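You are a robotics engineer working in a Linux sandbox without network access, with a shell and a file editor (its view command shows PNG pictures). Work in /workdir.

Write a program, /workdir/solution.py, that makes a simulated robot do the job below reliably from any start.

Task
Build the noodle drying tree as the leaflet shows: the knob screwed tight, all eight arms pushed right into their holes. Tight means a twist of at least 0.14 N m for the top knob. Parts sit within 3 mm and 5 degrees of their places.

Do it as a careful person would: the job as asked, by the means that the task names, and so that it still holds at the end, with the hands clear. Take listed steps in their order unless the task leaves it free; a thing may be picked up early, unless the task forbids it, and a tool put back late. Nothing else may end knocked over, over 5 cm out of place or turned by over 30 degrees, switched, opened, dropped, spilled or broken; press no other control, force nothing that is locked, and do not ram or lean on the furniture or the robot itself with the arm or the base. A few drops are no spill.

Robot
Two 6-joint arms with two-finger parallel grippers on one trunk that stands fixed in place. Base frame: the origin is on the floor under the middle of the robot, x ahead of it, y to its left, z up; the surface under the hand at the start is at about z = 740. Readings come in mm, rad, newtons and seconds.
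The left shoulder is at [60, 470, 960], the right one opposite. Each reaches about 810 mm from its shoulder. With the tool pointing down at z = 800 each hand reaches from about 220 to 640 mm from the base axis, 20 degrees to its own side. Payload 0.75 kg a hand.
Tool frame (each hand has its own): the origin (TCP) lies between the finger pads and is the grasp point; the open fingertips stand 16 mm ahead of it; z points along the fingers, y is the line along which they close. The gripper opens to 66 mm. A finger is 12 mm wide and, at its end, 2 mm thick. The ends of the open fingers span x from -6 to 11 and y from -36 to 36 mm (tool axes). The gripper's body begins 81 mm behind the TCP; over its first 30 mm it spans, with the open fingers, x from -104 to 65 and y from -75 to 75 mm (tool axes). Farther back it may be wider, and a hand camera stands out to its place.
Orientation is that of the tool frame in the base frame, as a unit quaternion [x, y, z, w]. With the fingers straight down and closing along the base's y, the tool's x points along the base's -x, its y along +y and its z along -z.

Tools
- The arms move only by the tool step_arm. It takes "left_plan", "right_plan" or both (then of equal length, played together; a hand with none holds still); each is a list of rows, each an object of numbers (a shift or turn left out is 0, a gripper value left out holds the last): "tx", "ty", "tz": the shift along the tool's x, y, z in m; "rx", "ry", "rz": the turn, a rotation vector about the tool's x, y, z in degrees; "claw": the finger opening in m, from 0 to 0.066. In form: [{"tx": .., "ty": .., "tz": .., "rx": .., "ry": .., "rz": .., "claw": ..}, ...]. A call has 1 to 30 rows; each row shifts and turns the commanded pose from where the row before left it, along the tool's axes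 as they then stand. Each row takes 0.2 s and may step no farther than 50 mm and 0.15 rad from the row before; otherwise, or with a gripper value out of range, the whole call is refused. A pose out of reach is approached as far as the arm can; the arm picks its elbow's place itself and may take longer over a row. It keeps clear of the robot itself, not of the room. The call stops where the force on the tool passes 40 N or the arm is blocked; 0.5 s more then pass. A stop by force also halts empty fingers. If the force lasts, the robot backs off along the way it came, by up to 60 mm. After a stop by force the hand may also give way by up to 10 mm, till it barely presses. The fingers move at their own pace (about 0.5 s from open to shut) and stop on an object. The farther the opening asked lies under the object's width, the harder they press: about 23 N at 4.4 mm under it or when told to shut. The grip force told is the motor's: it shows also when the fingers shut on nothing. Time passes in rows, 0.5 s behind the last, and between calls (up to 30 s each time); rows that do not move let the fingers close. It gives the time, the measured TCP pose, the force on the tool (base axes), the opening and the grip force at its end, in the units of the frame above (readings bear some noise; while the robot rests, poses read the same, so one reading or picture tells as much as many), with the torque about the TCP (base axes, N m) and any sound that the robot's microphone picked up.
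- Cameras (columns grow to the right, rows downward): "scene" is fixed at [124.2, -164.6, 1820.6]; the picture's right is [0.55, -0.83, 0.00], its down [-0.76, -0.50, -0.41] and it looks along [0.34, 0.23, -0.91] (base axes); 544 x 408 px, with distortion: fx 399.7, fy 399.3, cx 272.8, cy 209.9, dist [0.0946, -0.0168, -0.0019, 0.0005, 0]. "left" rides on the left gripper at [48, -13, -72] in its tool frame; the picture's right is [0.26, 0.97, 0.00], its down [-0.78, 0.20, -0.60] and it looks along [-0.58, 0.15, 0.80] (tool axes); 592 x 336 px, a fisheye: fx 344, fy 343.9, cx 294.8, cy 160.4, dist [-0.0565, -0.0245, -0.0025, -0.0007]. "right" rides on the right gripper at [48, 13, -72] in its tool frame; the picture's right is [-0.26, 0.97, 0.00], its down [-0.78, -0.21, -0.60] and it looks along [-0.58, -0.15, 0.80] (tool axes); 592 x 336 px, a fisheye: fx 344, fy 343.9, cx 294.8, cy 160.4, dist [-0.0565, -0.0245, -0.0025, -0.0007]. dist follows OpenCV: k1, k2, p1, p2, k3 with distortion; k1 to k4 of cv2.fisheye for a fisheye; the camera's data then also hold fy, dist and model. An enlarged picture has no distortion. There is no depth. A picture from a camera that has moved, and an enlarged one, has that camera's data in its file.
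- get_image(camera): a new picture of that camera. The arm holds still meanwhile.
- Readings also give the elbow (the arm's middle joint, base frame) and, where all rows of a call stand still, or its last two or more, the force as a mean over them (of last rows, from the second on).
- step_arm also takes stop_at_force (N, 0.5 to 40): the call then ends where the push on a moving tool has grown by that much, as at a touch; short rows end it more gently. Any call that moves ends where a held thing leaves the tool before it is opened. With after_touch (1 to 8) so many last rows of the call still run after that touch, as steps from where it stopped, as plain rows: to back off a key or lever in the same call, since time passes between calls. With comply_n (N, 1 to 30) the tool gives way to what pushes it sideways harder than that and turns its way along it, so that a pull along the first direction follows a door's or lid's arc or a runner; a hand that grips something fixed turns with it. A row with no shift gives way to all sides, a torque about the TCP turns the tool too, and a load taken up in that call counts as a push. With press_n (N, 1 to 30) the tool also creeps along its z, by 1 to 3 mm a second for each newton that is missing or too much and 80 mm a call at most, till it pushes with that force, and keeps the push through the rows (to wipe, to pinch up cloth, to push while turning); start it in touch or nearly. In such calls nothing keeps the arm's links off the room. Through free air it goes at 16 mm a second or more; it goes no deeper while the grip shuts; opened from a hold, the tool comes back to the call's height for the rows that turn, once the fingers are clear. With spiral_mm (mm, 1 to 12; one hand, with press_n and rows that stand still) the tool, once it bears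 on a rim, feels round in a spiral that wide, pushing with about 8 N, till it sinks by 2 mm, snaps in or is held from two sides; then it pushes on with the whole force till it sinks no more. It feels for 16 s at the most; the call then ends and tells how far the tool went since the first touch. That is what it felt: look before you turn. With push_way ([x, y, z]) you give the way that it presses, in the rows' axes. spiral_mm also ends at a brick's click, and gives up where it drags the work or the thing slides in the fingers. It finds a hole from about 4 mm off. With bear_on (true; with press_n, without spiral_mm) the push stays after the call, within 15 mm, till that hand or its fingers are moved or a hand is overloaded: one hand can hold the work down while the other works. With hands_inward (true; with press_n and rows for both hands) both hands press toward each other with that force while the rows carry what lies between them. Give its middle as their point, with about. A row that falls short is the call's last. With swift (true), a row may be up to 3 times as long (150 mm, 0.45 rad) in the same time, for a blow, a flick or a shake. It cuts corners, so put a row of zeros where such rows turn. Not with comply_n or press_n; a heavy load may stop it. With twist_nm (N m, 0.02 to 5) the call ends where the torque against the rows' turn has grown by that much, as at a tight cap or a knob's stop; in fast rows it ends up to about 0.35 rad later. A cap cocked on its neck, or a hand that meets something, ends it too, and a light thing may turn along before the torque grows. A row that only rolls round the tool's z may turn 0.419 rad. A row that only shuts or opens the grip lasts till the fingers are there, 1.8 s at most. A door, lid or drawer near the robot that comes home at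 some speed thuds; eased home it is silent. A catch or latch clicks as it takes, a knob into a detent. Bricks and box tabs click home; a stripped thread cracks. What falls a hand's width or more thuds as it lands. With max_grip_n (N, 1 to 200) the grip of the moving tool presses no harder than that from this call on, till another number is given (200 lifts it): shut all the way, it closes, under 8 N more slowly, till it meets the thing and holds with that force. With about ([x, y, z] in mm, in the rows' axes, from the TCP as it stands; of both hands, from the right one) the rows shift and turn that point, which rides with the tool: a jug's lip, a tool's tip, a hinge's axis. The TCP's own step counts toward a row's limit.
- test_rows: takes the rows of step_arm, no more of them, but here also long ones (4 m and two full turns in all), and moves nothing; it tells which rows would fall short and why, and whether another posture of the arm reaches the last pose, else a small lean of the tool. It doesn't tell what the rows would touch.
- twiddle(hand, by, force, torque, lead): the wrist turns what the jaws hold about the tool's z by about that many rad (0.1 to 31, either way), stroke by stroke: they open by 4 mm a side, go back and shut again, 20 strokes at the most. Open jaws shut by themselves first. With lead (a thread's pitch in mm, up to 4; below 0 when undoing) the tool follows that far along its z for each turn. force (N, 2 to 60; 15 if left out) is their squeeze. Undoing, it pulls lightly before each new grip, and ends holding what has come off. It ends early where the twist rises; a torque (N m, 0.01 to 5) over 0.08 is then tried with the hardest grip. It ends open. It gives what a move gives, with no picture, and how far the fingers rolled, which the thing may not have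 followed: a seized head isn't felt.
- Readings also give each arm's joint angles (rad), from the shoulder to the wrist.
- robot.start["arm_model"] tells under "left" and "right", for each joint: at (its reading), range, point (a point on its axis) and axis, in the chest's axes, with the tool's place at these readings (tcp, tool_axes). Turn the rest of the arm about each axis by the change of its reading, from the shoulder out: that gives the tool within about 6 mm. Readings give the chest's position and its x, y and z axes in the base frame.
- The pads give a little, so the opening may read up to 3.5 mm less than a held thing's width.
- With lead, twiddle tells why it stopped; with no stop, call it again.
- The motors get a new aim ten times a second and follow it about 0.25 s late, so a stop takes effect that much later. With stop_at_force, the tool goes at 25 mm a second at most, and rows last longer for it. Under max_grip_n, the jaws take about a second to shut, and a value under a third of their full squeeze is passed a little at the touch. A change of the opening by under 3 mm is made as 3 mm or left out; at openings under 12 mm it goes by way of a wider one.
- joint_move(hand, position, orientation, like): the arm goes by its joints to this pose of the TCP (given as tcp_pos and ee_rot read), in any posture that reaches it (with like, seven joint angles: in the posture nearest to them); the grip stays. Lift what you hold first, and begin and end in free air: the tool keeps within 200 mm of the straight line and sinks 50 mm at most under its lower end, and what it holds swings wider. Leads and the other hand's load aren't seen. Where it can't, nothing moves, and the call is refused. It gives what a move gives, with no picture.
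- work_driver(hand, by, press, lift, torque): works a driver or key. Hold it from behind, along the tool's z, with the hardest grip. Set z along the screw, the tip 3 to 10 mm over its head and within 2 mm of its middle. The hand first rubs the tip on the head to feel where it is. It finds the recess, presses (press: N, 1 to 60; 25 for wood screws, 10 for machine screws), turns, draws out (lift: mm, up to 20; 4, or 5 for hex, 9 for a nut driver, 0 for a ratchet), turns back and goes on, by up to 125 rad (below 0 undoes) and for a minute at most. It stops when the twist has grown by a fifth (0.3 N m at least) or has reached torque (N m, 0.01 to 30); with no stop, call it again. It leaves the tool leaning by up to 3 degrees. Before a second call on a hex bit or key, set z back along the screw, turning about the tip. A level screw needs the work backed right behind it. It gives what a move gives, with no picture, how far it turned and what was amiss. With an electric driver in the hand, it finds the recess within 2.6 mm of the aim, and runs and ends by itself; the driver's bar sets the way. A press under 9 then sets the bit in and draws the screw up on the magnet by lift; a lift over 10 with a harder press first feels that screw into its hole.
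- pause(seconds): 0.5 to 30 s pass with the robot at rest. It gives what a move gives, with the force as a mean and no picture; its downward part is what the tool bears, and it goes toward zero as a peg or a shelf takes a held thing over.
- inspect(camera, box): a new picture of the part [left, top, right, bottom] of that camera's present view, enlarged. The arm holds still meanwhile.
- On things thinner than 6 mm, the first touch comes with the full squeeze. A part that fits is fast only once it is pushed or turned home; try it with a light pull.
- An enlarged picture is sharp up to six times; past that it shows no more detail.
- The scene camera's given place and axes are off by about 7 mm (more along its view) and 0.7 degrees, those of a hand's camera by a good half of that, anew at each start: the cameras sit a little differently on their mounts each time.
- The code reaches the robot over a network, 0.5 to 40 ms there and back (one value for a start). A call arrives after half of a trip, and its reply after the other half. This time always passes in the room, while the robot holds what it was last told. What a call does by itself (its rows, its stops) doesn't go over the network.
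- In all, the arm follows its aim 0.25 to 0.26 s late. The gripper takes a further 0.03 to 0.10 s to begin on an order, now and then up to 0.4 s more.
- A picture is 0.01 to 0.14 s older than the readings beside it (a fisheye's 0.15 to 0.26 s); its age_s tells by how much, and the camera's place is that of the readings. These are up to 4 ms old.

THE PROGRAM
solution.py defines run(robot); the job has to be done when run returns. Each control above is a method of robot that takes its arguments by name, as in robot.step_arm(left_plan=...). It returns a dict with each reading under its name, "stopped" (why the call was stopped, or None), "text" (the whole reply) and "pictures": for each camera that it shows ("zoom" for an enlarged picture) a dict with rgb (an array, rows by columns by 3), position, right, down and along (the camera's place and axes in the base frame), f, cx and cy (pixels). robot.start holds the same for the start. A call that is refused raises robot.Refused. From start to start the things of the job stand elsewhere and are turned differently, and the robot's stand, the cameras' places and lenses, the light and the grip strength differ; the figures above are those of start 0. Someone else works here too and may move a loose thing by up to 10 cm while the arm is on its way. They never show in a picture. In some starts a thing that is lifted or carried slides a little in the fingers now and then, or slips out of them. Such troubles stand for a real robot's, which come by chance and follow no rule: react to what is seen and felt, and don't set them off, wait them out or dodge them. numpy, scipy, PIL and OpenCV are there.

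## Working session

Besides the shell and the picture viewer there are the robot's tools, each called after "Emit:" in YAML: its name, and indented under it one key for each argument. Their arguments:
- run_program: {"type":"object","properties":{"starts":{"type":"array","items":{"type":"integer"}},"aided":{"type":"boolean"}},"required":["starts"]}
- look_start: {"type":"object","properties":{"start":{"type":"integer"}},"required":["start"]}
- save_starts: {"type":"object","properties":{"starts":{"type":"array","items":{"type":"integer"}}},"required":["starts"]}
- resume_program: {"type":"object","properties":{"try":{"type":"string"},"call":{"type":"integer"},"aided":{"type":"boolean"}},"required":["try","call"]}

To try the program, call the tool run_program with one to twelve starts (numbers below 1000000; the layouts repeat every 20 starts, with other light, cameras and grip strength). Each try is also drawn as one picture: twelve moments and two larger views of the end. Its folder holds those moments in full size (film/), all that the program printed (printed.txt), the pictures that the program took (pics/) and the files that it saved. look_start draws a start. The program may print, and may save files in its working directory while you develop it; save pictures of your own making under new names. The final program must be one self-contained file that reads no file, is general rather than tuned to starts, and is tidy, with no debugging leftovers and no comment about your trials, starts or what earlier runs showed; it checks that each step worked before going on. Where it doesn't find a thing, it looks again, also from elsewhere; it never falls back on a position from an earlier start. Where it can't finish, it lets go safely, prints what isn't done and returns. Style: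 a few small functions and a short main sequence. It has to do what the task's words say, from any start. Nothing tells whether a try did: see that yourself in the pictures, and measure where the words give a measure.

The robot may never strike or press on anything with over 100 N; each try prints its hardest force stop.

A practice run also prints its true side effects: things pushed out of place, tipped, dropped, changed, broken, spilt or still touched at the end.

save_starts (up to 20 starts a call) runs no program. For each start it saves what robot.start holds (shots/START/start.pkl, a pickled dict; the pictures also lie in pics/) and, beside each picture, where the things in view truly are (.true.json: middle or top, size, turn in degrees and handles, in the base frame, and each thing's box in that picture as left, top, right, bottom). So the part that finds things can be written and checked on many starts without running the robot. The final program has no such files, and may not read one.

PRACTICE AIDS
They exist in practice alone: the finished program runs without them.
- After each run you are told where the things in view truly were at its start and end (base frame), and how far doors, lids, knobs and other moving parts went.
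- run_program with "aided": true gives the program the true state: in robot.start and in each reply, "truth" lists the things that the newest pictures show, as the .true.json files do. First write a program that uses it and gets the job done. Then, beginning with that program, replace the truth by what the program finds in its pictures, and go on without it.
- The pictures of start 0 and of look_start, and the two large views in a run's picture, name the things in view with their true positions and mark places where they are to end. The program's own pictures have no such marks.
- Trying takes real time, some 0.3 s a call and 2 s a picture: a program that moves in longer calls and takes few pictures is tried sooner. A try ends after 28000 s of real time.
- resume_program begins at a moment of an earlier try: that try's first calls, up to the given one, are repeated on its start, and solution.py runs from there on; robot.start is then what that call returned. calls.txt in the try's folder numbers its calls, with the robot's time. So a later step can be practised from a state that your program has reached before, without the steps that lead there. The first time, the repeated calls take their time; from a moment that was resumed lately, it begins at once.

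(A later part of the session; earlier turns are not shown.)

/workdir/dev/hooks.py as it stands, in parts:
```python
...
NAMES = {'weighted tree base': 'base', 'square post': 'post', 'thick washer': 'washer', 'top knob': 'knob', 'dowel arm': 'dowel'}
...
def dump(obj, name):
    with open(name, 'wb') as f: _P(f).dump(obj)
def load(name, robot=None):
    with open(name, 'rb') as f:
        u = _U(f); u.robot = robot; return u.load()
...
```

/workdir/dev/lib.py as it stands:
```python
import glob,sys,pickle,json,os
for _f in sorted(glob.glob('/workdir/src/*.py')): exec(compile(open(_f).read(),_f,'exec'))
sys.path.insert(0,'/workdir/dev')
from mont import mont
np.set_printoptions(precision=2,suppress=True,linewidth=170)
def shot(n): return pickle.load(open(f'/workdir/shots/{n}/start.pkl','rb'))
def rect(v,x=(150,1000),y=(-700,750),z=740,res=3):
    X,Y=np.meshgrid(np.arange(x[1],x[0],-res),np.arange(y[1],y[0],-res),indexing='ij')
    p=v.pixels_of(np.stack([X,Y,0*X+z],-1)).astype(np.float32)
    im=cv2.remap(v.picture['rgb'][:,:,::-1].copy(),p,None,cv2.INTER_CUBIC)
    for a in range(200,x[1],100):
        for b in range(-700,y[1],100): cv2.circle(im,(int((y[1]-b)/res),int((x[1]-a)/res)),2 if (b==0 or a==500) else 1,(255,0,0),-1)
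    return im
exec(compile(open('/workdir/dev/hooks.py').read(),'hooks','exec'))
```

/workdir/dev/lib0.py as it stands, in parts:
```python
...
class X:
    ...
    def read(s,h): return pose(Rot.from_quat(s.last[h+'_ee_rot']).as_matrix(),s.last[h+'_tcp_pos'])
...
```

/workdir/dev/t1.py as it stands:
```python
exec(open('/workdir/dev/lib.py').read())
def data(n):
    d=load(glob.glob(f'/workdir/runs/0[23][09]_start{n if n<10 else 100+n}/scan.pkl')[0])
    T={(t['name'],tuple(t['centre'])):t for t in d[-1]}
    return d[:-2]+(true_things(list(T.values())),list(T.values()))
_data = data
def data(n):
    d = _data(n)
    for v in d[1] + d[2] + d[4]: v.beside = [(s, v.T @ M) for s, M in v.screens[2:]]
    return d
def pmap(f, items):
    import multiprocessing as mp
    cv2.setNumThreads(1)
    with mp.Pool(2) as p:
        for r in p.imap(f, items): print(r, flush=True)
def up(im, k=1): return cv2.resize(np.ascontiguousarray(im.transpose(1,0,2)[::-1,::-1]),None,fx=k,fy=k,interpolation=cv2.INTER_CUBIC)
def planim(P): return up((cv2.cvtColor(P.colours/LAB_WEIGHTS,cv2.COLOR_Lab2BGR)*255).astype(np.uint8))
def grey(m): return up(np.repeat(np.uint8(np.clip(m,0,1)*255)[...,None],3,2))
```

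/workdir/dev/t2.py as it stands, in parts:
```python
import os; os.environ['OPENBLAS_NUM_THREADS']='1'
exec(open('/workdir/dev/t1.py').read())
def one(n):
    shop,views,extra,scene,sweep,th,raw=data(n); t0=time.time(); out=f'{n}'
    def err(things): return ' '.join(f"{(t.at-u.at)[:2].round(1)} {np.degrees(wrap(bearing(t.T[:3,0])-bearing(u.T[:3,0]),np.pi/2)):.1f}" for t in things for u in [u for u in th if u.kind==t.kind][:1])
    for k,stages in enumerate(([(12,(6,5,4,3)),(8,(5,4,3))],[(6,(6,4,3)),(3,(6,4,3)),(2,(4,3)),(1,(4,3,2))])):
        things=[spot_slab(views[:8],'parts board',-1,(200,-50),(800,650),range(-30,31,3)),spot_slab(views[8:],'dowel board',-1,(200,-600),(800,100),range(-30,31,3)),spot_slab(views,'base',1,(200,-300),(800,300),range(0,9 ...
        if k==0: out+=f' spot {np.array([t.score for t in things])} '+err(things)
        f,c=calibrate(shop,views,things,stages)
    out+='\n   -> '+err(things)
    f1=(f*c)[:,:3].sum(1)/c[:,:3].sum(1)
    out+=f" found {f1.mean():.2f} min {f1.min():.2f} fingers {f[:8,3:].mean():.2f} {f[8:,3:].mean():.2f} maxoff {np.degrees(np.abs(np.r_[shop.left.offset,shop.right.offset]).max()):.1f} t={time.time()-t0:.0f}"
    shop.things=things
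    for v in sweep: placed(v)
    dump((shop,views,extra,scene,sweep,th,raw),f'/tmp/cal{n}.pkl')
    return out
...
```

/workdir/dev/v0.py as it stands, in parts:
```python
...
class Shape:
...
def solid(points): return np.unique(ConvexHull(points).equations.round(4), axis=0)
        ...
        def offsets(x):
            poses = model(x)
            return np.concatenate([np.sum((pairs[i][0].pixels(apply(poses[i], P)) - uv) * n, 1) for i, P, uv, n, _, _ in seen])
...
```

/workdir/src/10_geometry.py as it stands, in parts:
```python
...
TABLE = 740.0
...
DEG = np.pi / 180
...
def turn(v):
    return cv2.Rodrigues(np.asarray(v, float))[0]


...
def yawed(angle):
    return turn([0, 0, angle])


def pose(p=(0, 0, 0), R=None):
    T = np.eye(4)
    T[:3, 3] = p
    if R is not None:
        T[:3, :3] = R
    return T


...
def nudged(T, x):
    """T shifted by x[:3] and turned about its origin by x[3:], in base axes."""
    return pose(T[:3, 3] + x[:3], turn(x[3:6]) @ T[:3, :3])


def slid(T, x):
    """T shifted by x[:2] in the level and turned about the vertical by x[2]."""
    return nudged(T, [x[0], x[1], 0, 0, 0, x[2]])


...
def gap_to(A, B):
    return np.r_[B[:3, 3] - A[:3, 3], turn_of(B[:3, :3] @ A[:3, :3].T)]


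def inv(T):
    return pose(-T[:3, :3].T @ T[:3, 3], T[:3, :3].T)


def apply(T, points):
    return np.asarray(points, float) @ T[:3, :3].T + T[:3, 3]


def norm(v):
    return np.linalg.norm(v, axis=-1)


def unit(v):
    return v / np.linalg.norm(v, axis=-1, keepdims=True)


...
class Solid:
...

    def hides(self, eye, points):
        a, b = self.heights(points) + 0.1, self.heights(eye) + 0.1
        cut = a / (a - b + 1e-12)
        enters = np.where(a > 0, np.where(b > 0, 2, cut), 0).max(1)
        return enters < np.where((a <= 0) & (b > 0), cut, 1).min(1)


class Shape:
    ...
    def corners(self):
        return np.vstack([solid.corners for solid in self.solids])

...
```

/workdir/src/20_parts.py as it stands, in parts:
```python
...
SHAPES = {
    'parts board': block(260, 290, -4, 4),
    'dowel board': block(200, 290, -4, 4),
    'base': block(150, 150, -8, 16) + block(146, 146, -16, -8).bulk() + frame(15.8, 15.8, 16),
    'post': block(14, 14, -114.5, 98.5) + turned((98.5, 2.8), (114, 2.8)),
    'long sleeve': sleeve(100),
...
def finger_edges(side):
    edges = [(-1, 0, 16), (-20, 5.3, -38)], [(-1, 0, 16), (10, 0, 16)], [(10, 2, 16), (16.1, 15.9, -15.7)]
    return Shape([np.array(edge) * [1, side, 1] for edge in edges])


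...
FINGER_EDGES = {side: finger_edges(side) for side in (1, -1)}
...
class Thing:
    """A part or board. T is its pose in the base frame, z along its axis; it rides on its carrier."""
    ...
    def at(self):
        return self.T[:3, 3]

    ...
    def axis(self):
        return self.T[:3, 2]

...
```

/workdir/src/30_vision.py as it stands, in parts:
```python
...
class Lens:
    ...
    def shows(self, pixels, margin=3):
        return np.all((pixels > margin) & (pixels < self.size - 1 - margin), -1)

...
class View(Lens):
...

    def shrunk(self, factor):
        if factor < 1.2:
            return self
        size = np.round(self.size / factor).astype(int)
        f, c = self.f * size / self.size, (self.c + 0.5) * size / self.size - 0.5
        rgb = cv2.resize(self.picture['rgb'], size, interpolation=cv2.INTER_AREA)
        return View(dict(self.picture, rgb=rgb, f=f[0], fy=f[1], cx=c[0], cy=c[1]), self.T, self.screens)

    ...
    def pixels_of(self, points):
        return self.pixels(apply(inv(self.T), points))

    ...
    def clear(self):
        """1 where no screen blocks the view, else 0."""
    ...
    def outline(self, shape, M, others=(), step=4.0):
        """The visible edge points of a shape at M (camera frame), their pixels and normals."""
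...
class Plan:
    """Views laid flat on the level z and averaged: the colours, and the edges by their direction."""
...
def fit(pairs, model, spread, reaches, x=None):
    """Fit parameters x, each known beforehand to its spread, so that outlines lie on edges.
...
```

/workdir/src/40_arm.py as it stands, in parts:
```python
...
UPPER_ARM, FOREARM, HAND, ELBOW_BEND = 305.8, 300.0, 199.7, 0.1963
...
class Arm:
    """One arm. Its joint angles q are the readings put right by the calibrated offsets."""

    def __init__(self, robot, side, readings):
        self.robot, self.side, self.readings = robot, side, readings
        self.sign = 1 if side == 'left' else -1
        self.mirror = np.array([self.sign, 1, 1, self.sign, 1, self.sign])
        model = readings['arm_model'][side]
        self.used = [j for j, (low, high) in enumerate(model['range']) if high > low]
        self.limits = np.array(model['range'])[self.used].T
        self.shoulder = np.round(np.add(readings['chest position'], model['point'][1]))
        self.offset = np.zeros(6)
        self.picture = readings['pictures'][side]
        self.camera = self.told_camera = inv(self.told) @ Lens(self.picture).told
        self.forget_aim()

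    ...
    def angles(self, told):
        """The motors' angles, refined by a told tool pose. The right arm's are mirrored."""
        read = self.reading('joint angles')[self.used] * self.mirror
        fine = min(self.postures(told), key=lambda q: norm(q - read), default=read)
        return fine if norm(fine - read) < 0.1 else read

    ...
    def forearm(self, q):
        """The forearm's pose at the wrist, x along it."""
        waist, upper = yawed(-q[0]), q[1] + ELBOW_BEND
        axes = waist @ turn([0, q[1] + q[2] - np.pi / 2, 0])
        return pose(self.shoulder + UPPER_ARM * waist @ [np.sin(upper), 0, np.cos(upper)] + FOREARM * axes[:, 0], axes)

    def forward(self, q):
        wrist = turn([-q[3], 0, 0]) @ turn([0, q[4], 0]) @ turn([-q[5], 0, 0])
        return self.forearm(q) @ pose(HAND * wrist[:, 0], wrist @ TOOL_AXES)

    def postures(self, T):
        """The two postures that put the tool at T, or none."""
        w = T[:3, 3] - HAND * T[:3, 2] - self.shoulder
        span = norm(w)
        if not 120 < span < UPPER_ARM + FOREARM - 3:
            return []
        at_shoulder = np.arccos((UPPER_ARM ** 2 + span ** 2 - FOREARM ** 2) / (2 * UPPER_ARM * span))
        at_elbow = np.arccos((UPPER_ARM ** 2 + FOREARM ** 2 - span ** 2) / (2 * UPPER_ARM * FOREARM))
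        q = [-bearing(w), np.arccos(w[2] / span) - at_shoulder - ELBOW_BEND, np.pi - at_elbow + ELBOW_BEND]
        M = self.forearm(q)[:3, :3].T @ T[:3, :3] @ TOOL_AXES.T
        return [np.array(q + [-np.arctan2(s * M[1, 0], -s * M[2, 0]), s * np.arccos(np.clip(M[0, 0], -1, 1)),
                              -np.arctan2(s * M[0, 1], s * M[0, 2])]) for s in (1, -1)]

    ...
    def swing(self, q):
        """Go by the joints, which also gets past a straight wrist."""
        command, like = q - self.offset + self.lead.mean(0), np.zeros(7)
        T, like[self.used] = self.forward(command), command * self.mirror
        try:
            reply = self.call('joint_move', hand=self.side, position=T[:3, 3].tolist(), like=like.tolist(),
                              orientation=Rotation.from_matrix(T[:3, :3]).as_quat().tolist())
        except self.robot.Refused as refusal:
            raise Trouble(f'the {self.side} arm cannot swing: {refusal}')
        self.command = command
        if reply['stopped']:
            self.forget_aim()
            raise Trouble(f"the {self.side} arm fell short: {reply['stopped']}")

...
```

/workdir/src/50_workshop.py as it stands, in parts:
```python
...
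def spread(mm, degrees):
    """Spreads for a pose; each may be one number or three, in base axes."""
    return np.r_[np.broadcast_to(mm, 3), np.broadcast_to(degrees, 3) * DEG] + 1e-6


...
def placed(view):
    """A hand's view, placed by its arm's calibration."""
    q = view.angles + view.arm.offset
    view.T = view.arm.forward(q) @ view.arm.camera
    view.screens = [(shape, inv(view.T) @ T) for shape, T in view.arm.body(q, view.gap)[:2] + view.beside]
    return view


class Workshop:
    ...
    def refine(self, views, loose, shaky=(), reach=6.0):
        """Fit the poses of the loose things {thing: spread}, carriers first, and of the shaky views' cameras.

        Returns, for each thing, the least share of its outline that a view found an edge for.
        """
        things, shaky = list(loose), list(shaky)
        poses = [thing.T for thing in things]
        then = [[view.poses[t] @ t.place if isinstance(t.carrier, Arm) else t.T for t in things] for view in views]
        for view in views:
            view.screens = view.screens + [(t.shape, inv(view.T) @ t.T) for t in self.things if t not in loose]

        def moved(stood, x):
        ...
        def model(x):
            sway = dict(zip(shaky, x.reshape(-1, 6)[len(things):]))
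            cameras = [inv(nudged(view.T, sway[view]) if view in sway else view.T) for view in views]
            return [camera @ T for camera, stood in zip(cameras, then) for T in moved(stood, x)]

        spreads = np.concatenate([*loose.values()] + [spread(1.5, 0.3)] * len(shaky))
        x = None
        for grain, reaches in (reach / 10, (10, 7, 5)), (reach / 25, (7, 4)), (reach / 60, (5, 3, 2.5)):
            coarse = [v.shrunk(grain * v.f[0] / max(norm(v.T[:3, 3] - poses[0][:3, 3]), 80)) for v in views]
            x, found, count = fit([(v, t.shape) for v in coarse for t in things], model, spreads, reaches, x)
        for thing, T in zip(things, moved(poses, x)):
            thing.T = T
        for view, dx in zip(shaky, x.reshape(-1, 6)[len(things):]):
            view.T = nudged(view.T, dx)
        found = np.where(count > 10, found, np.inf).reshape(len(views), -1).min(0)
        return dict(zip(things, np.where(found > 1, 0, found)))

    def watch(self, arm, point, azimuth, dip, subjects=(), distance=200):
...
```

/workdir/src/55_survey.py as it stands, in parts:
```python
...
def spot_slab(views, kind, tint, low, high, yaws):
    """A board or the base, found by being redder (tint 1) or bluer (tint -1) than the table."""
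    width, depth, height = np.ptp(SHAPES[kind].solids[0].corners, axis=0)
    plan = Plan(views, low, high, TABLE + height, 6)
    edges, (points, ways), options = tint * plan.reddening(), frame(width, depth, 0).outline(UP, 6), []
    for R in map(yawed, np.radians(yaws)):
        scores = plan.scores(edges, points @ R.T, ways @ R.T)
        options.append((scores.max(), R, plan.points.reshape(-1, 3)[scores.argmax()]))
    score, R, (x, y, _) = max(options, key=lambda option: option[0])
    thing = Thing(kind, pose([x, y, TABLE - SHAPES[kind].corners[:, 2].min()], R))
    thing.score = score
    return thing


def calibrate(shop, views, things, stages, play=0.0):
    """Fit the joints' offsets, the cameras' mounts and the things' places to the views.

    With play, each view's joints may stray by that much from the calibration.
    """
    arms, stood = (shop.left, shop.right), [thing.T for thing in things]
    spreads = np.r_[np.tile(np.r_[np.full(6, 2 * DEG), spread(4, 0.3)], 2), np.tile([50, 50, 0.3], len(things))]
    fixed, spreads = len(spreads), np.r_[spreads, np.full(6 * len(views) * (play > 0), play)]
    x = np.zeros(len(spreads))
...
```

```bash
cd /workdir; python3 - <<'E'
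import re
def sub(f,a,b,n=1):
    s=open(f).read(); assert s.count(a)>=1,(f,a); open(f,'w').write(s.replace(a,b) if n==0 else s.replace(a,b,n))
sub('src/20_parts.py',"""    edges = [(-1, 0, 16), (-20, 5.3, -38)], [(-1, 0, 16), (10, 0, 16)], [(10, 2, 16), (16.1, 15.9, -15.7)]""",
"""    edges = [(-1.5, 0, 14.8), (-20.5, 5.3, -39.2)], [(-1.5, 0, 14.8), (9.5, 0, 14.8)], [(9.5, 2, 14.8), (15.6, 15.9, -16.9)]""")
f='src/40_arm.py'
sub(f,'''"""One arm. Its joint angles q are the readings put right by the calibrated offsets."""''','''"""One arm. Calibration sets the offsets of its joints, its shoulder's mount and its camera's."""''')
sub(f,"""        self.offset = np.zeros(6)
""","""        self.offset, self.mount = np.zeros(6), pose(self.shoulder)
""")
sub(f,"fine = min(self.postures(told), key","fine = min(self.postures(self.mount @ pose(-self.shoulder) @ told), key")
sub(f,"return pose(self.shoulder + UPPER_ARM * waist","return self.mount @ pose(UPPER_ARM * waist")
sub(f,"w = T[:3, 3] - HAND * T[:3, 2] - self.shoulder","w = (T[:3, 3] - HAND * T[:3, 2] - self.mount[:3, 3]) @ self.mount[:3, :3]")
sub(f,"T, like[self.used] = self.forward(command), command * self.mirror","T, like[self.used] = pose(self.shoulder) @ inv(self.mount) @ self.forward(command), command * self.mirror")
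s=open('src/55_survey.py').read()
s=s[:s.index('def calibrate')]
s=s.replace("""    thing = Thing(kind, pose([x, y, TABLE - SHAPES[kind].corners[:, 2].min()], R))
    thing.score = score
    return thing
""","""    return Thing(kind, pose([x, y, TABLE - SHAPES[kind].corners[:, 2].min()], R))
""").replace("score, R, (x, y, _) =","_, R, (x, y, _) =")
s+='''def calibrate(shop, views, things, stages):
    """Fit the joints' offsets, the mounts of shoulders and cameras, and the things' places to the views."""
    arms, stood = (shop.left, shop.right), [thing.T for thing in things]
    spreads = np.r_[np.tile(np.r_[np.full(6, 2 * DEG), spread(4, 0.3), spread(1.5, 0.25)], 2), np.tile([50, 50, 0.3], len(things))]
    x = np.zeros(len(spreads))
    x[:36] = np.ravel([np.r_[a.offset, gap_to(a.told_camera, a.camera), gap_to(pose(a.shoulder), a.mount)] for a in arms])

    def model(x):
        for arm, (offset, camera, mount) in zip(arms, x[:36].reshape(2, 3, 6)):
            arm.offset, arm.camera, arm.mount = offset, nudged(arm.told_camera, camera), nudged(pose(arm.shoulder), mount)
        poses, seen = [slid(T, dx) for T, dx in zip(stood, x[36:].reshape(-1, 3))], []
        for view in views:
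            tool = inv(view.arm.camera)
            room = tool @ inv(view.arm.forward(view.angles + view.arm.offset))
            seen += [room @ T for T in poses] + [tool @ pose([0, side * view.gap / 2, 0]) for side in FINGER_EDGES]
        return seen

    shapes = [thing.shape for thing in things] + list(FINGER_EDGES.values())
    for factor, reaches in stages:
        coarse = [view.shrunk(factor) for view in views]
        x, found, count = fit([(view, shape) for view in coarse for shape in shapes], model, spreads, reaches, x)
        model(x)
        views = [placed(view) for view in views]
    for thing, T, dx in zip(things, stood, x[36:].reshape(-1, 3)):
        thing.T = slid(T, dx)
    return found.reshape(len(views), -1), count.reshape(len(views), -1)
'''
open('src/55_survey.py','w').write(s)
sub('dev/t1.py',"    d = _data(n)\n","    d = _data(n)\n    for a in d[0].left, d[0].right: a.mount = pose(a.shoulder)\n")
sub('dev/t2.py',"if k==0: out+=f' spot {np.array([t.score for t in things])} '+err(things)","if k==0: out+=f' spot '+err(things)")
E
python3 dev/t2.py | grep -e '->'
```

```text
   -> [-3.3  2.4] 0.1 [-1.7  1.1] 0.3 [-2.5  2.3] -0.2 found 0.70 min 0.60 fingers 0.80 0.80 maxoff 3.1 t=4
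   -> [-5.2  6.5] 1.2 [6.2 5.6] 1.0 [0.3 6.5] 1.3 found 0.69 min 0.49 fingers 0.81 0.83 maxoff 4.1 t=4
   -> [ 4.4 -1.9] -0.1 [ 3.1 -3.4] -0.0 [ 4.1 -3.2] -0.2 found 0.74 min 0.56 fingers 0.77 0.81 maxoff 1.8 t=4
   -> [-4.6  1.5] -0.3 [-7.5 -1.2] -0.3 [-5.8 -0.3] -0.3 found 0.70 min 0.55 fingers 0.80 0.79 maxoff 3.2 t=4
   -> [2.7 4.6] 0.2 [4.6 2.3] 0.2 [4.1 3.1] 0.4 found 0.70 min 0.59 fingers 0.80 0.79 maxoff 2.1 t=4
   -> [-1.2  1.6] 0.8 [2.4 0.3] 1.0 [0.  0.5] 0.4 found 0.67 min 0.59 fingers 0.79 0.78 maxoff 4.4 t=4
   -> [ 9.4 -4.6] -0.8 [ 3.2 -6. ] -0.6 [ 5.8 -5.9] -0.3 found 0.69 min 0.57 fingers 0.81 0.80 maxoff 3.9 t=4
   -> [6.2 4.2] 0.6 [7.5 2.2] 0.2 [7.7 2.4] -0.1 found 0.66 min 0.49 fingers 0.80 0.82 maxoff 2.6 t=4
   -> [8.6 2.4] 0.4 [7.5 0.5] 0.0 [7.7 1.1] -0.3 found 0.66 min 0.48 fingers 0.82 0.77 maxoff 4.1 t=4
   -> [5.2 4.9] 0.1 [5.5 2.2] -0.0 [5.7 3.2] -0.1 found 0.64 min 0.30 fingers 0.78 0.72 maxoff 6.6 t=4
   -> [ 7.5 -1.7] -0.1 [ 4.1 -3.6] -0.5 [ 6.2 -3.6] 0.1 found 0.69 min 0.54 fingers 0.83 0.81 maxoff 3.3 t=4
   -> [1.8 1.2] 0.4 [ 0.4 -1.4] -0.3 [ 0.3 -0.8] -0.3 found 0.71 min 0.59 fingers 0.81 0.77 maxoff 2.3 t=4
   -> [4.5 0.4] 0.0 [ 2.  -1.5] -0.0 [ 3.8 -1.9] -0.6 found 0.69 min 0.51 fingers 0.79 0.79 maxoff 2.4 t=4
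   -> [ 2.  -0.2] 0.2 [ 4.  -1.5] 0.3 [ 3.1 -1.1] 0.2 found 0.73 min 0.55 fingers 0.84 0.82 maxoff 4.6 t=4
   -> [ 1.3 -0.2] -0.6 [ 0.3 -2.3] -0.1 [ 1.6 -2. ] -0.4 found 0.64 min 0.45 fingers 0.77 0.81 maxoff 2.3 t=4
   -> [ 1.9 -1.6] -0.2 [-3.1 -2.6] -0.5 [-1.  -2.3] -0.7 found 0.76 min 0.65 fingers 0.81 0.80 maxoff 2.7 t=4
   -> [1.3 2. ] 0.3 [3.7 1.2] 0.3 [2.5 1.1] 0.6 found 0.70 min 0.56 fingers 0.79 0.79 maxoff 2.9 t=5
   -> [11.  -2.3] -0.5 [ 7.1 -4.3] -0.7 [ 9.6 -3.6] -0.9 found 0.65 min 0.56 fingers 0.78 0.77 maxoff 4.4 t=4
   -> [-3.7  2.2] 0.1 [-4.1  0. ] 0.1 [-4.4  1.3] -0.1 found 0.69 min 0.55 fingers 0.81 0.80 maxoff 2.5 t=4
   -> [-3.3  2.8] 0.0 [-3.2  1.6] -0.0 [-3.3  1.7] 0.4 found 0.70 min 0.50 fingers 0.81 0.79 maxoff 4.4 t=4
```

```bash
cd /workdir; cat > /tmp/b.py <<'E'
exec(open('/workdir/dev/t1.py').read())
ims=[]
for n in (0,1,2,5,7,9,12,14,17):
    shop,views,extra,scene,sweep,th,raw=load(f'/tmp/cal{n}.pkl')
    ims.append(scene[0].picture['rgb'][:,:,::-1])
    print(n,scene[0].T[:3,3],scene[1].size,scene[1].f)
cv2.imwrite('/tmp/a.png',np.vstack([np.hstack(ims[i:i+3]) for i in (0,3,6)]))
E
python3 /tmp/b.py
```

```text
0 [ 124.2 -164.6 1820.6] [544 410] [653.8 653.8]
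1 [ 273.5 -223.9 1814.5] [544 410] [699.6 699.6]
2 [  82.6  -74.9 1880.5] [544 410] [799.9 799.9]
5 [ 214.5   -4.2 1862.9] [544 410] [795.1 795.1]
7 [ 169.3 -334.7 1811.2] [544 410] [638.8 638.8]
9 [-325.4 -754.  1734. ] [544 410] [851.3 851.3]
12 [-137.4 -902.9 2238.1] [544 410] [1069.5 1069.5]
14 [ 222.1   26.3 1854. ] [544 410] [760.3 760.3]
17 [ 362.7 -567.6 1732.2] [544 410] [791.9 791.9]
```

View /tmp/a.png

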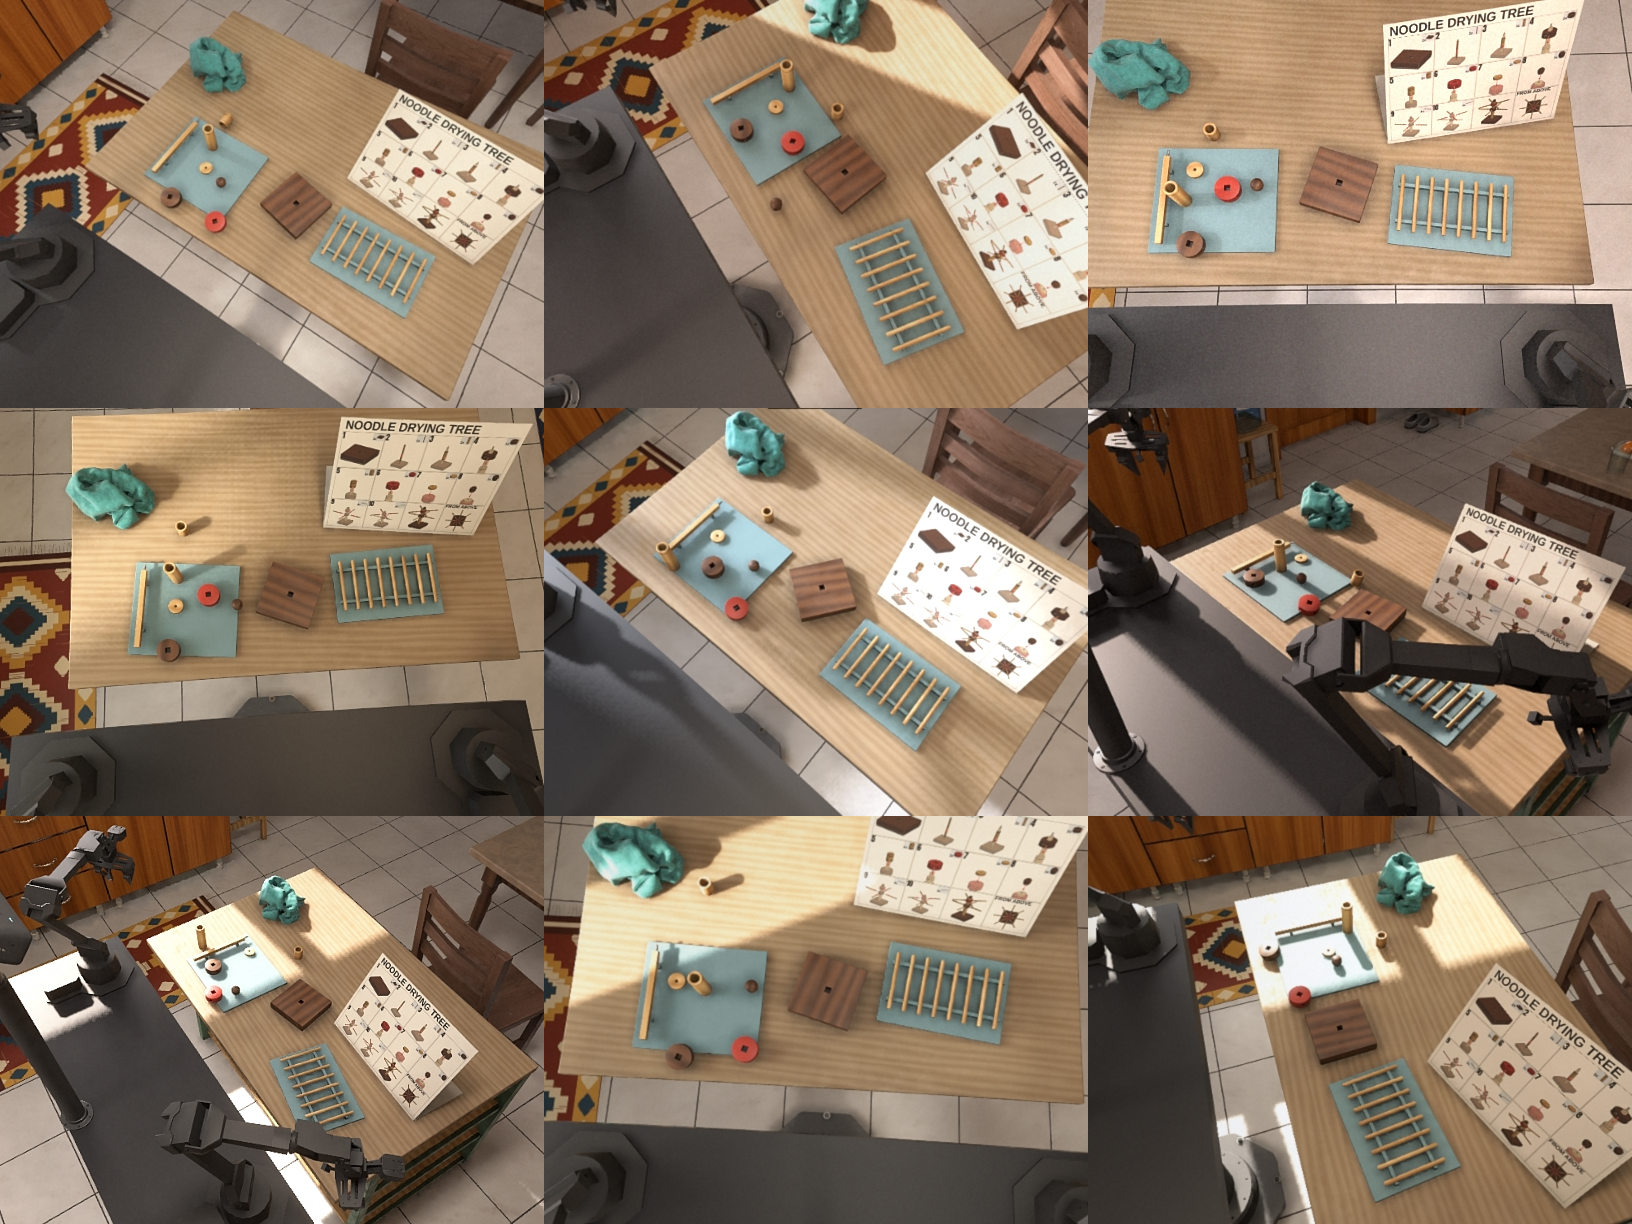

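```bash
cd /workdir; python3 - <<'E'
def sub(f,a,b,n=1):
    s=open(f).read(); assert s.count(a)>=1,(f,a); open(f,'w').write(s.replace(a,b) if n==0 else s.replace(a,b,n))
f='src/30_vision.py'
sub(f,'''    def shrunk(self, factor):
        if factor < 1.2:
            return self
        size = np.round(self.size / factor).astype(int)
''','''    def shrunk(self, factor, screens=()):
        size = np.round(self.size / (factor if factor > 1.2 else 1)).astype(int)
''')
sub(f,"cx=c[0], cy=c[1]), self.T, self.screens)","cx=c[0], cy=c[1]), self.T, [*self.screens, *screens])")
f='src/50_workshop.py'
sub(f,'''        for view in views:
            view.screens = view.screens + [(t.shape, inv(view.T) @ t.T) for t in self.things if t not in loose]
''','''        screens = {view: [(t.shape, inv(view.T) @ t.T) for t in self.things if t not in loose] for view in views}
''')
sub(f,"max(norm(v.T[:3, 3] - poses[0][:3, 3]), 80)) for v in views]","max(norm(v.T[:3, 3] - poses[0][:3, 3]), 80), screens[v]) for v in views]")
sub(f,'''        found = np.where(count > 10, found, np.inf).reshape(len(views), -1).min(0)
        return dict(zip(things, np.where(found > 1, 0, found)))
''','''        found, count = (a.reshape(len(views), -1).sum(0) for a in (found * count, count))
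        return dict(zip(things, found / (count + 10)))
''')
sub(f,"Returns, for each thing, the least share of its outline that a view found an edge for.","Returns, for each thing, the share of its outline that found an edge.")
f='src/10_geometry.py'
sub(f,'''    def hides(self, eye, points):
        a, b =''','''    def hides(self, eye, points):
        ways, middle = unit(points - eye), self.middle - eye
        if not len(points) or middle @ middle - np.max(ways @ middle, initial=0) ** 2 > self.radius ** 2:
            return np.zeros(len(points), bool)
        a, b =''')
E
cat > dev/t5.py <<'E'
import os; os.environ['OPENBLAS_NUM_THREADS']='1'
exec(open('/workdir/dev/t1.py').read())
LYING=turn([0,np.pi/2,0])
def from_above(shape, R):
    eye = 400 * R[2]
    points, ways = shape.outline(eye, 3)
    seen = ~np.any([solid.hides(eye, points) for solid in shape.solids], 0)
    return points[seen] @ R.T, ways[seen] @ R.T
def candidates(shop, views, kind, R, low, high, K=3):
    points, ways = from_above(SHAPES[kind], R)
    height = -(SHAPES[kind].corners @ R[2]).min()
    plan = Plan(views, low, high, TABLE + 4 + height + np.median(points[:, 2]), 2.5)
    yaws = np.radians(range(0, 360 if kind=='knob' else 180, 10) if R[2,2]<.5 else range(0,90,15) if 'hub' in kind else [0])
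    scores = np.array([plan.scores(plan.edges, points @ yawed(a).T, ways @ yawed(a).T) for a in yaws])
    out=[]
    for _ in range(K):
        k,i,j=np.unravel_index(scores.argmax(),scores.shape); p=plan.points[i,j]
        out.append((scores[k,i,j],Thing(kind,pose([p[0],p[1],TABLE+4+height],yawed(yaws[k])@R))))
        scores[:,norm(plan.points-p)<25]=0
    return out
def tint(views, t):
    C=[]
    for v in views:
        P=apply(t.T,0.6*t.shape.skin); px=v.pixels_of(P); ok=v.shows(px)&(apply(inv(v.T),P)[:,2]>50)
        if ok.mean()<.9: continue
        px=np.int32(px[ok]); px=px[v.clear()[px[:,1],px[:,0]]>0]
        if len(px)<.7*len(P): continue
        rgb=np.median(v.picture['rgb'][px[:,1],px[:,0]],0)+2.
        C.append(np.log([rgb[0]/rgb[1],rgb[1]/rgb[2],rgb[1]/255]))
    return np.median(C,0) if C else np.zeros(3)
def one(n):
    shop,views,extra,scene,sweep,th,raw=load(f'/tmp/cal{n}.pkl'); t0=time.time(); out=[]
    B=shop['parts board']; Bt=[t for t in th if t.kind=='parts board'][0]; G=B.T@inv(Bt.T)
    vs=views[:8]+sweep
    for kind in ('dark hub','long sleeve','short sleeve','washer','knob'):
        for R in (np.eye(3),LYING)[:1 if kind in('washer',) else 2]:
            for r,(s,t) in enumerate(candidates(shop,vs,kind,R,B.at[:2]-[260,290],B.at[:2]+[340,240])):
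                near=sorted(vs,key=lambda v:-(v.shows(v.pixels_of(t.at[None]),40)[0]*unit(t.at-v.T[:3,3])@v.T[:3,2]))[:6]
                f=shop.refine(near,{t:spread(4,[6,6,10])})[t]
                d,k=min((norm(apply(G,u.at)-t.at),u.kind) for u in th)
                out.append((n,kind,R[2,2]<.5,r,s,f,d,k,tint(near,t),t.at[2],np.degrees(np.arccos(abs(t.axis[2])))))
    pickle.dump(out,open(f'/tmp/cand{n}.pkl','wb'))
    return f'{n} {time.time()-t0:.0f}'
if __name__=='__main__': pmap(one,range(20))
E
python3 dev/t5.py | tr '\n' ';'
cat > /tmp/b.py <<'E'
import pickle,numpy as np
np.set_printoptions(precision=2,suppress=True,linewidth=170)
A=[r for n in range(20) for r in pickle.load(open(f'/tmp/cand{n}.pkl','rb'))]
for kind in ('dark hub','long sleeve','short sleeve','washer','knob'):
  for ly in (False,True):
    R=[r for r in A if r[1]==kind and r[2]==ly]
    if not R: continue
    good=[r for r in R if r[6]<12 and r[7][-3:]==kind[-3:] and (r[7]==kind or 'hub' in kind)]; bad=[r for r in R if not any(r is g for g in good)]
    print(kind,ly,len(good),'rank',np.bincount([r[3] for r in good]) if good else '', 'plan',np.percentile([r[4] for r in good] or [0],[0,10,50]),np.percentile([r[4] for r in bad],[50,90,100]),'found',np.percentile([r[5] for r in good] or [0],[0,10,50]),np.percentile([r[5] for r in bad],[50,90,100]))
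    for k in set(r[7] for r in good): print('    ',k,np.percentile([r[8] for r in good if r[7]==k],[0,50,100],0).T.tolist().__repr__()[:0], np.percentile([r[8] for r in good if r[7]==k],[0,50,100],0).T.ravel())
E
python3 /tmp/b.py
```

```text
0 11;1 12;2 11;3 11;4 11;5 11;6 11;7 11;8 11;9 11;10 11;11 11;12 11;13 11;14 10;15 11;16 10;17 10;18 10;19 10;dark hub False 40 rank [20 20] plan [0.58 0.63 0.71] [0.34 0.37 0.39] found [0.59 0.64 0.69] [0.31 0.4  0.41]
     red hub  [ 0.63  0.86  1.02  0.13  0.19  0.26 -1.34 -0.94 -0.62]
     dark hub  [ 0.26  0.34  0.46  0.23  0.3   0.37 -1.22 -0.76 -0.37]
dark hub True 0 rank  plan [0. 0. 0.] [0.44 0.47 0.51] found [0. 0. 0.] [0.27 0.38 0.46]
long sleeve False 20 rank [20] plan [0.46 0.48 0.53] [0.32 0.37 0.41] found [0.64 0.71 0.75] [0.19 0.25 0.31]
     long sleeve  [ 0.06  0.27  0.36  0.35  0.47  0.53 -0.92 -0.43 -0.06]
long sleeve True 0 rank  plan [0. 0. 0.] [0.51 0.55 0.56] found [0. 0. 0.] [0.34 0.44 0.52]
short sleeve False 18 rank [17  0  1] plan [0.35 0.4  0.49] [0.35 0.41 0.47] found [0.59 0.6  0.65] [0.34 0.41 0.43]
     short sleeve  [ 0.13  0.32  0.4   0.28  0.5   0.56 -1.03 -0.69 -0.13]
short sleeve True 0 rank  plan [0. 0. 0.] [0.44 0.46 0.53] found [0. 0. 0.] [0.34 0.44 0.71]
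washer False 19 rank [19] plan [0.46 0.48 0.65] [0.4  0.47 0.52] found [0.45 0.51 0.58] [0.29 0.35 0.64]
     washer  [-0.02  0.16  0.33  0.02  0.34  0.5  -0.45 -0.21  0.01]
knob False 19 rank [17  2] plan [0.42 0.46 0.54] [0.39 0.48 0.5 ] found [0.55 0.73 0.79] [0.35 0.41 0.53]
     knob  [ 0.28  0.35  0.45  0.2   0.29  0.35 -1.62 -0.99 -0.56]
knob True 18 rank [15  3] plan [0.44 0.45 0.48] [0.42 0.46 0.48] found [0.53 0.56 0.59] [0.35 0.42 0.47]
     knob  [ 0.27  0.36  0.46  0.2   0.29  0.37 -1.64 -1.   -0.56]
```

```bash
cd /workdir; cat > /tmp/b.py <<'E'
import pickle,numpy as np
np.set_printoptions(precision=2,suppress=True,linewidth=170)
A=[r for n in range(20) for r in pickle.load(open(f'/tmp/cand{n}.pkl','rb'))]
p=lambda r:print(r[0],r[1],'lying' if r[2] else '',r[3],'%.2f %.2f d=%.0f'%r[4:7],r[7],r[8],'z %.0f tilt %.0f'%r[9:])
for r in A:
    if not (r[6]<12 and r[7][-3:]==r[1][-3:] and (r[7]==r[1] or 'hub' in r[1])) and r[5]>.45: p(r)
print()
for r in A:
    if r[1]=='knob' and r[6]<15 and r[7]=='knob' and r[0] in(0,1,16,5,8): p(r)
for r in A:
    if r[1]=='short sleeve' and r[0] in (0,6) and r[6]<30 or r[1]=='washer' and r[0] in (4,15,18,19) and r[7]=='washer': p(r)
E
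python3 /tmp/b.py
```

```text
1 knob  1 0.39 0.53 d=14 short sleeve [ 0.41  0.56 -1.13] z 773 tilt 29
2 short sleeve lying 0 0.53 0.62 d=263 base [ 0.06  0.05 -0.11] z 759 tilt 83
2 washer  2 0.40 0.64 d=48 post [ 0.27  0.42 -0.49] z 747 tilt 7
3 long sleeve lying 0 0.54 0.50 d=68 washer [-0.06  0.08 -0.34] z 744 tilt 89
3 long sleeve lying 2 0.50 0.47 d=105 knob [-0.09  0.07 -0.84] z 743 tilt 80
4 long sleeve lying 1 0.51 0.52 d=59 dark hub [-0.05  0.06 -0.68] z 749 tilt 87
10 dark hub lying 0 0.41 0.46 d=100 red hub [ 0.08  0.04 -0.33] z 774 tilt 88
10 dark hub lying 1 0.40 0.46 d=112 red hub [ 0.08  0.03 -0.33] z 777 tilt 88
13 knob lying 1 0.43 0.47 d=16 short sleeve [ 0.32  0.47 -0.64] z 752 tilt 89
15 short sleeve lying 0 0.45 0.71 d=217 base [ 0.04 -0.02 -0.35] z 759 tilt 79
15 knob  1 0.49 0.45 d=9 washer [ 0.12  0.22 -0.19] z 754 tilt 11
17 long sleeve lying 0 0.55 0.48 d=42 post [-0.08  0.11 -0.55] z 753 tilt 88
17 washer  1 0.38 0.52 d=15 washer [0.   0.12 0.  ] z 745 tilt 4
18 short sleeve lying 2 0.42 0.46 d=41 knob [-0.09  0.08 -0.48] z 755 tilt 89
19 short sleeve lying 1 0.45 0.63 d=187 red hub [ 0.1   0.13 -0.33] z 759 tilt 81

0 knob  0 0.64 0.80 d=1 knob [ 0.41  0.29 -0.94] z 763 tilt 3
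0 knob lying 0 0.50 0.60 d=1 knob [ 0.42  0.32 -0.99] z 762 tilt 87
5 knob  1 0.44 0.79 d=3 knob [ 0.32  0.3  -1.31] z 763 tilt 3
8 knob  0 0.49 0.80 d=3 knob [ 0.41  0.32 -0.87] z 763 tilt 1
8 knob lying 1 0.44 0.58 d=3 knob [ 0.4   0.34 -0.88] z 763 tilt 84
16 knob  1 0.42 0.55 d=1 knob [ 0.31  0.25 -1.17] z 755 tilt 17
16 knob lying 1 0.44 0.77 d=1 knob [ 0.32  0.27 -1.18] z 754 tilt 90
0 short sleeve  0 0.47 0.34 d=16 knob [ 0.36  0.28 -1.03] z 746 tilt 5
0 short sleeve  1 0.39 0.31 d=20 washer [ 0.23  0.43 -0.22] z 771 tilt 22
0 short sleeve lying 2 0.48 0.40 d=15 post [-0.1   0.17 -0.35] z 754 tilt 86
4 washer  0 0.46 0.61 d=2 washer [ 0.03  0.19 -0.06] z 746 tilt 3
6 short sleeve  0 0.43 0.35 d=16 knob [ 0.3   0.23 -0.9 ] z 748 tilt 20
6 short sleeve  1 0.34 0.27 d=20 red hub [ 0.79  0.18 -0.85] z 773 tilt 12
6 short sleeve  2 0.32 0.30 d=26 long sleeve [ 0.3   0.45 -0.4 ] z 773 tilt 20
6 short sleeve lying 1 0.41 0.23 d=13 post [-0.09  0.07 -0.22] z 762 tilt 78
15 washer  0 0.62 0.71 d=6 washer [ 0.15  0.23 -0.23] z 750 tilt 8
18 washer  0 0.49 0.68 d=6 washer [0.   0.02 0.01] z 751 tilt 12
19 washer  0 0.58 0.65 d=0 washer [ 0.2   0.45 -0.21] z 745 tilt 5
```

```bash
cd /workdir; cat > /tmp/b.py <<'E'
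exec(open('/workdir/dev/t5.py').read().replace("__name__=='__main__'","0"))
rows=[]
for n,kind in ((0,'short sleeve'),(6,'short sleeve'),(1,'knob'),(2,'washer')):
    shop,views,extra,scene,sweep,th,raw=load(f'/tmp/cal{n}.pkl')
    B=shop['parts board']; Bt=[t for t in th if t.kind=='parts board'][0]; G=B.T@inv(Bt.T)
    u=[t for t in th if t.kind==kind][0]; P=apply(G,u.at); print(n,P-B.at,[ (t['tilt'],t['yaw']) for t in raw if NAMES.get(t['name'],t['name'])==kind])
    vs=views[:8]+sweep
    plan=Plan(vs,P[:2]-100,P[:2]+100,P[2]+4,2.5)
    row=[cv2.resize(planim(plan),(200,200)),cv2.resize(grey(plan.edges.max(0)),(200,200))]
    for v in vs:
        px=v.pixels_of(P[None])[0]
        if v.shows(px,10) and len(row)<8: row.append(cv2.resize(cv2.getRectSubPix(v.picture['rgb'][:,:,::-1].copy(),(100,100),tuple(px)),(200,200)))
    rows.append(np.hstack(row+[np.zeros((200,200,3),np.uint8)]*(8-len(row))))
cv2.imwrite('/tmp/a.png',np.vstack(rows))
E
python3 /tmp/b.py
```

```text
0 [165.89  46.4   11.  ] [(90, 93.0)]
6 [ 139.9  -142.93   11.  ] [(90, 77.0)]
1 [-110.4  -220.37   10.  ] [(90, -24.0)]
2 [71.11 51.85  8.5 ] [(0, 109.0)]
```

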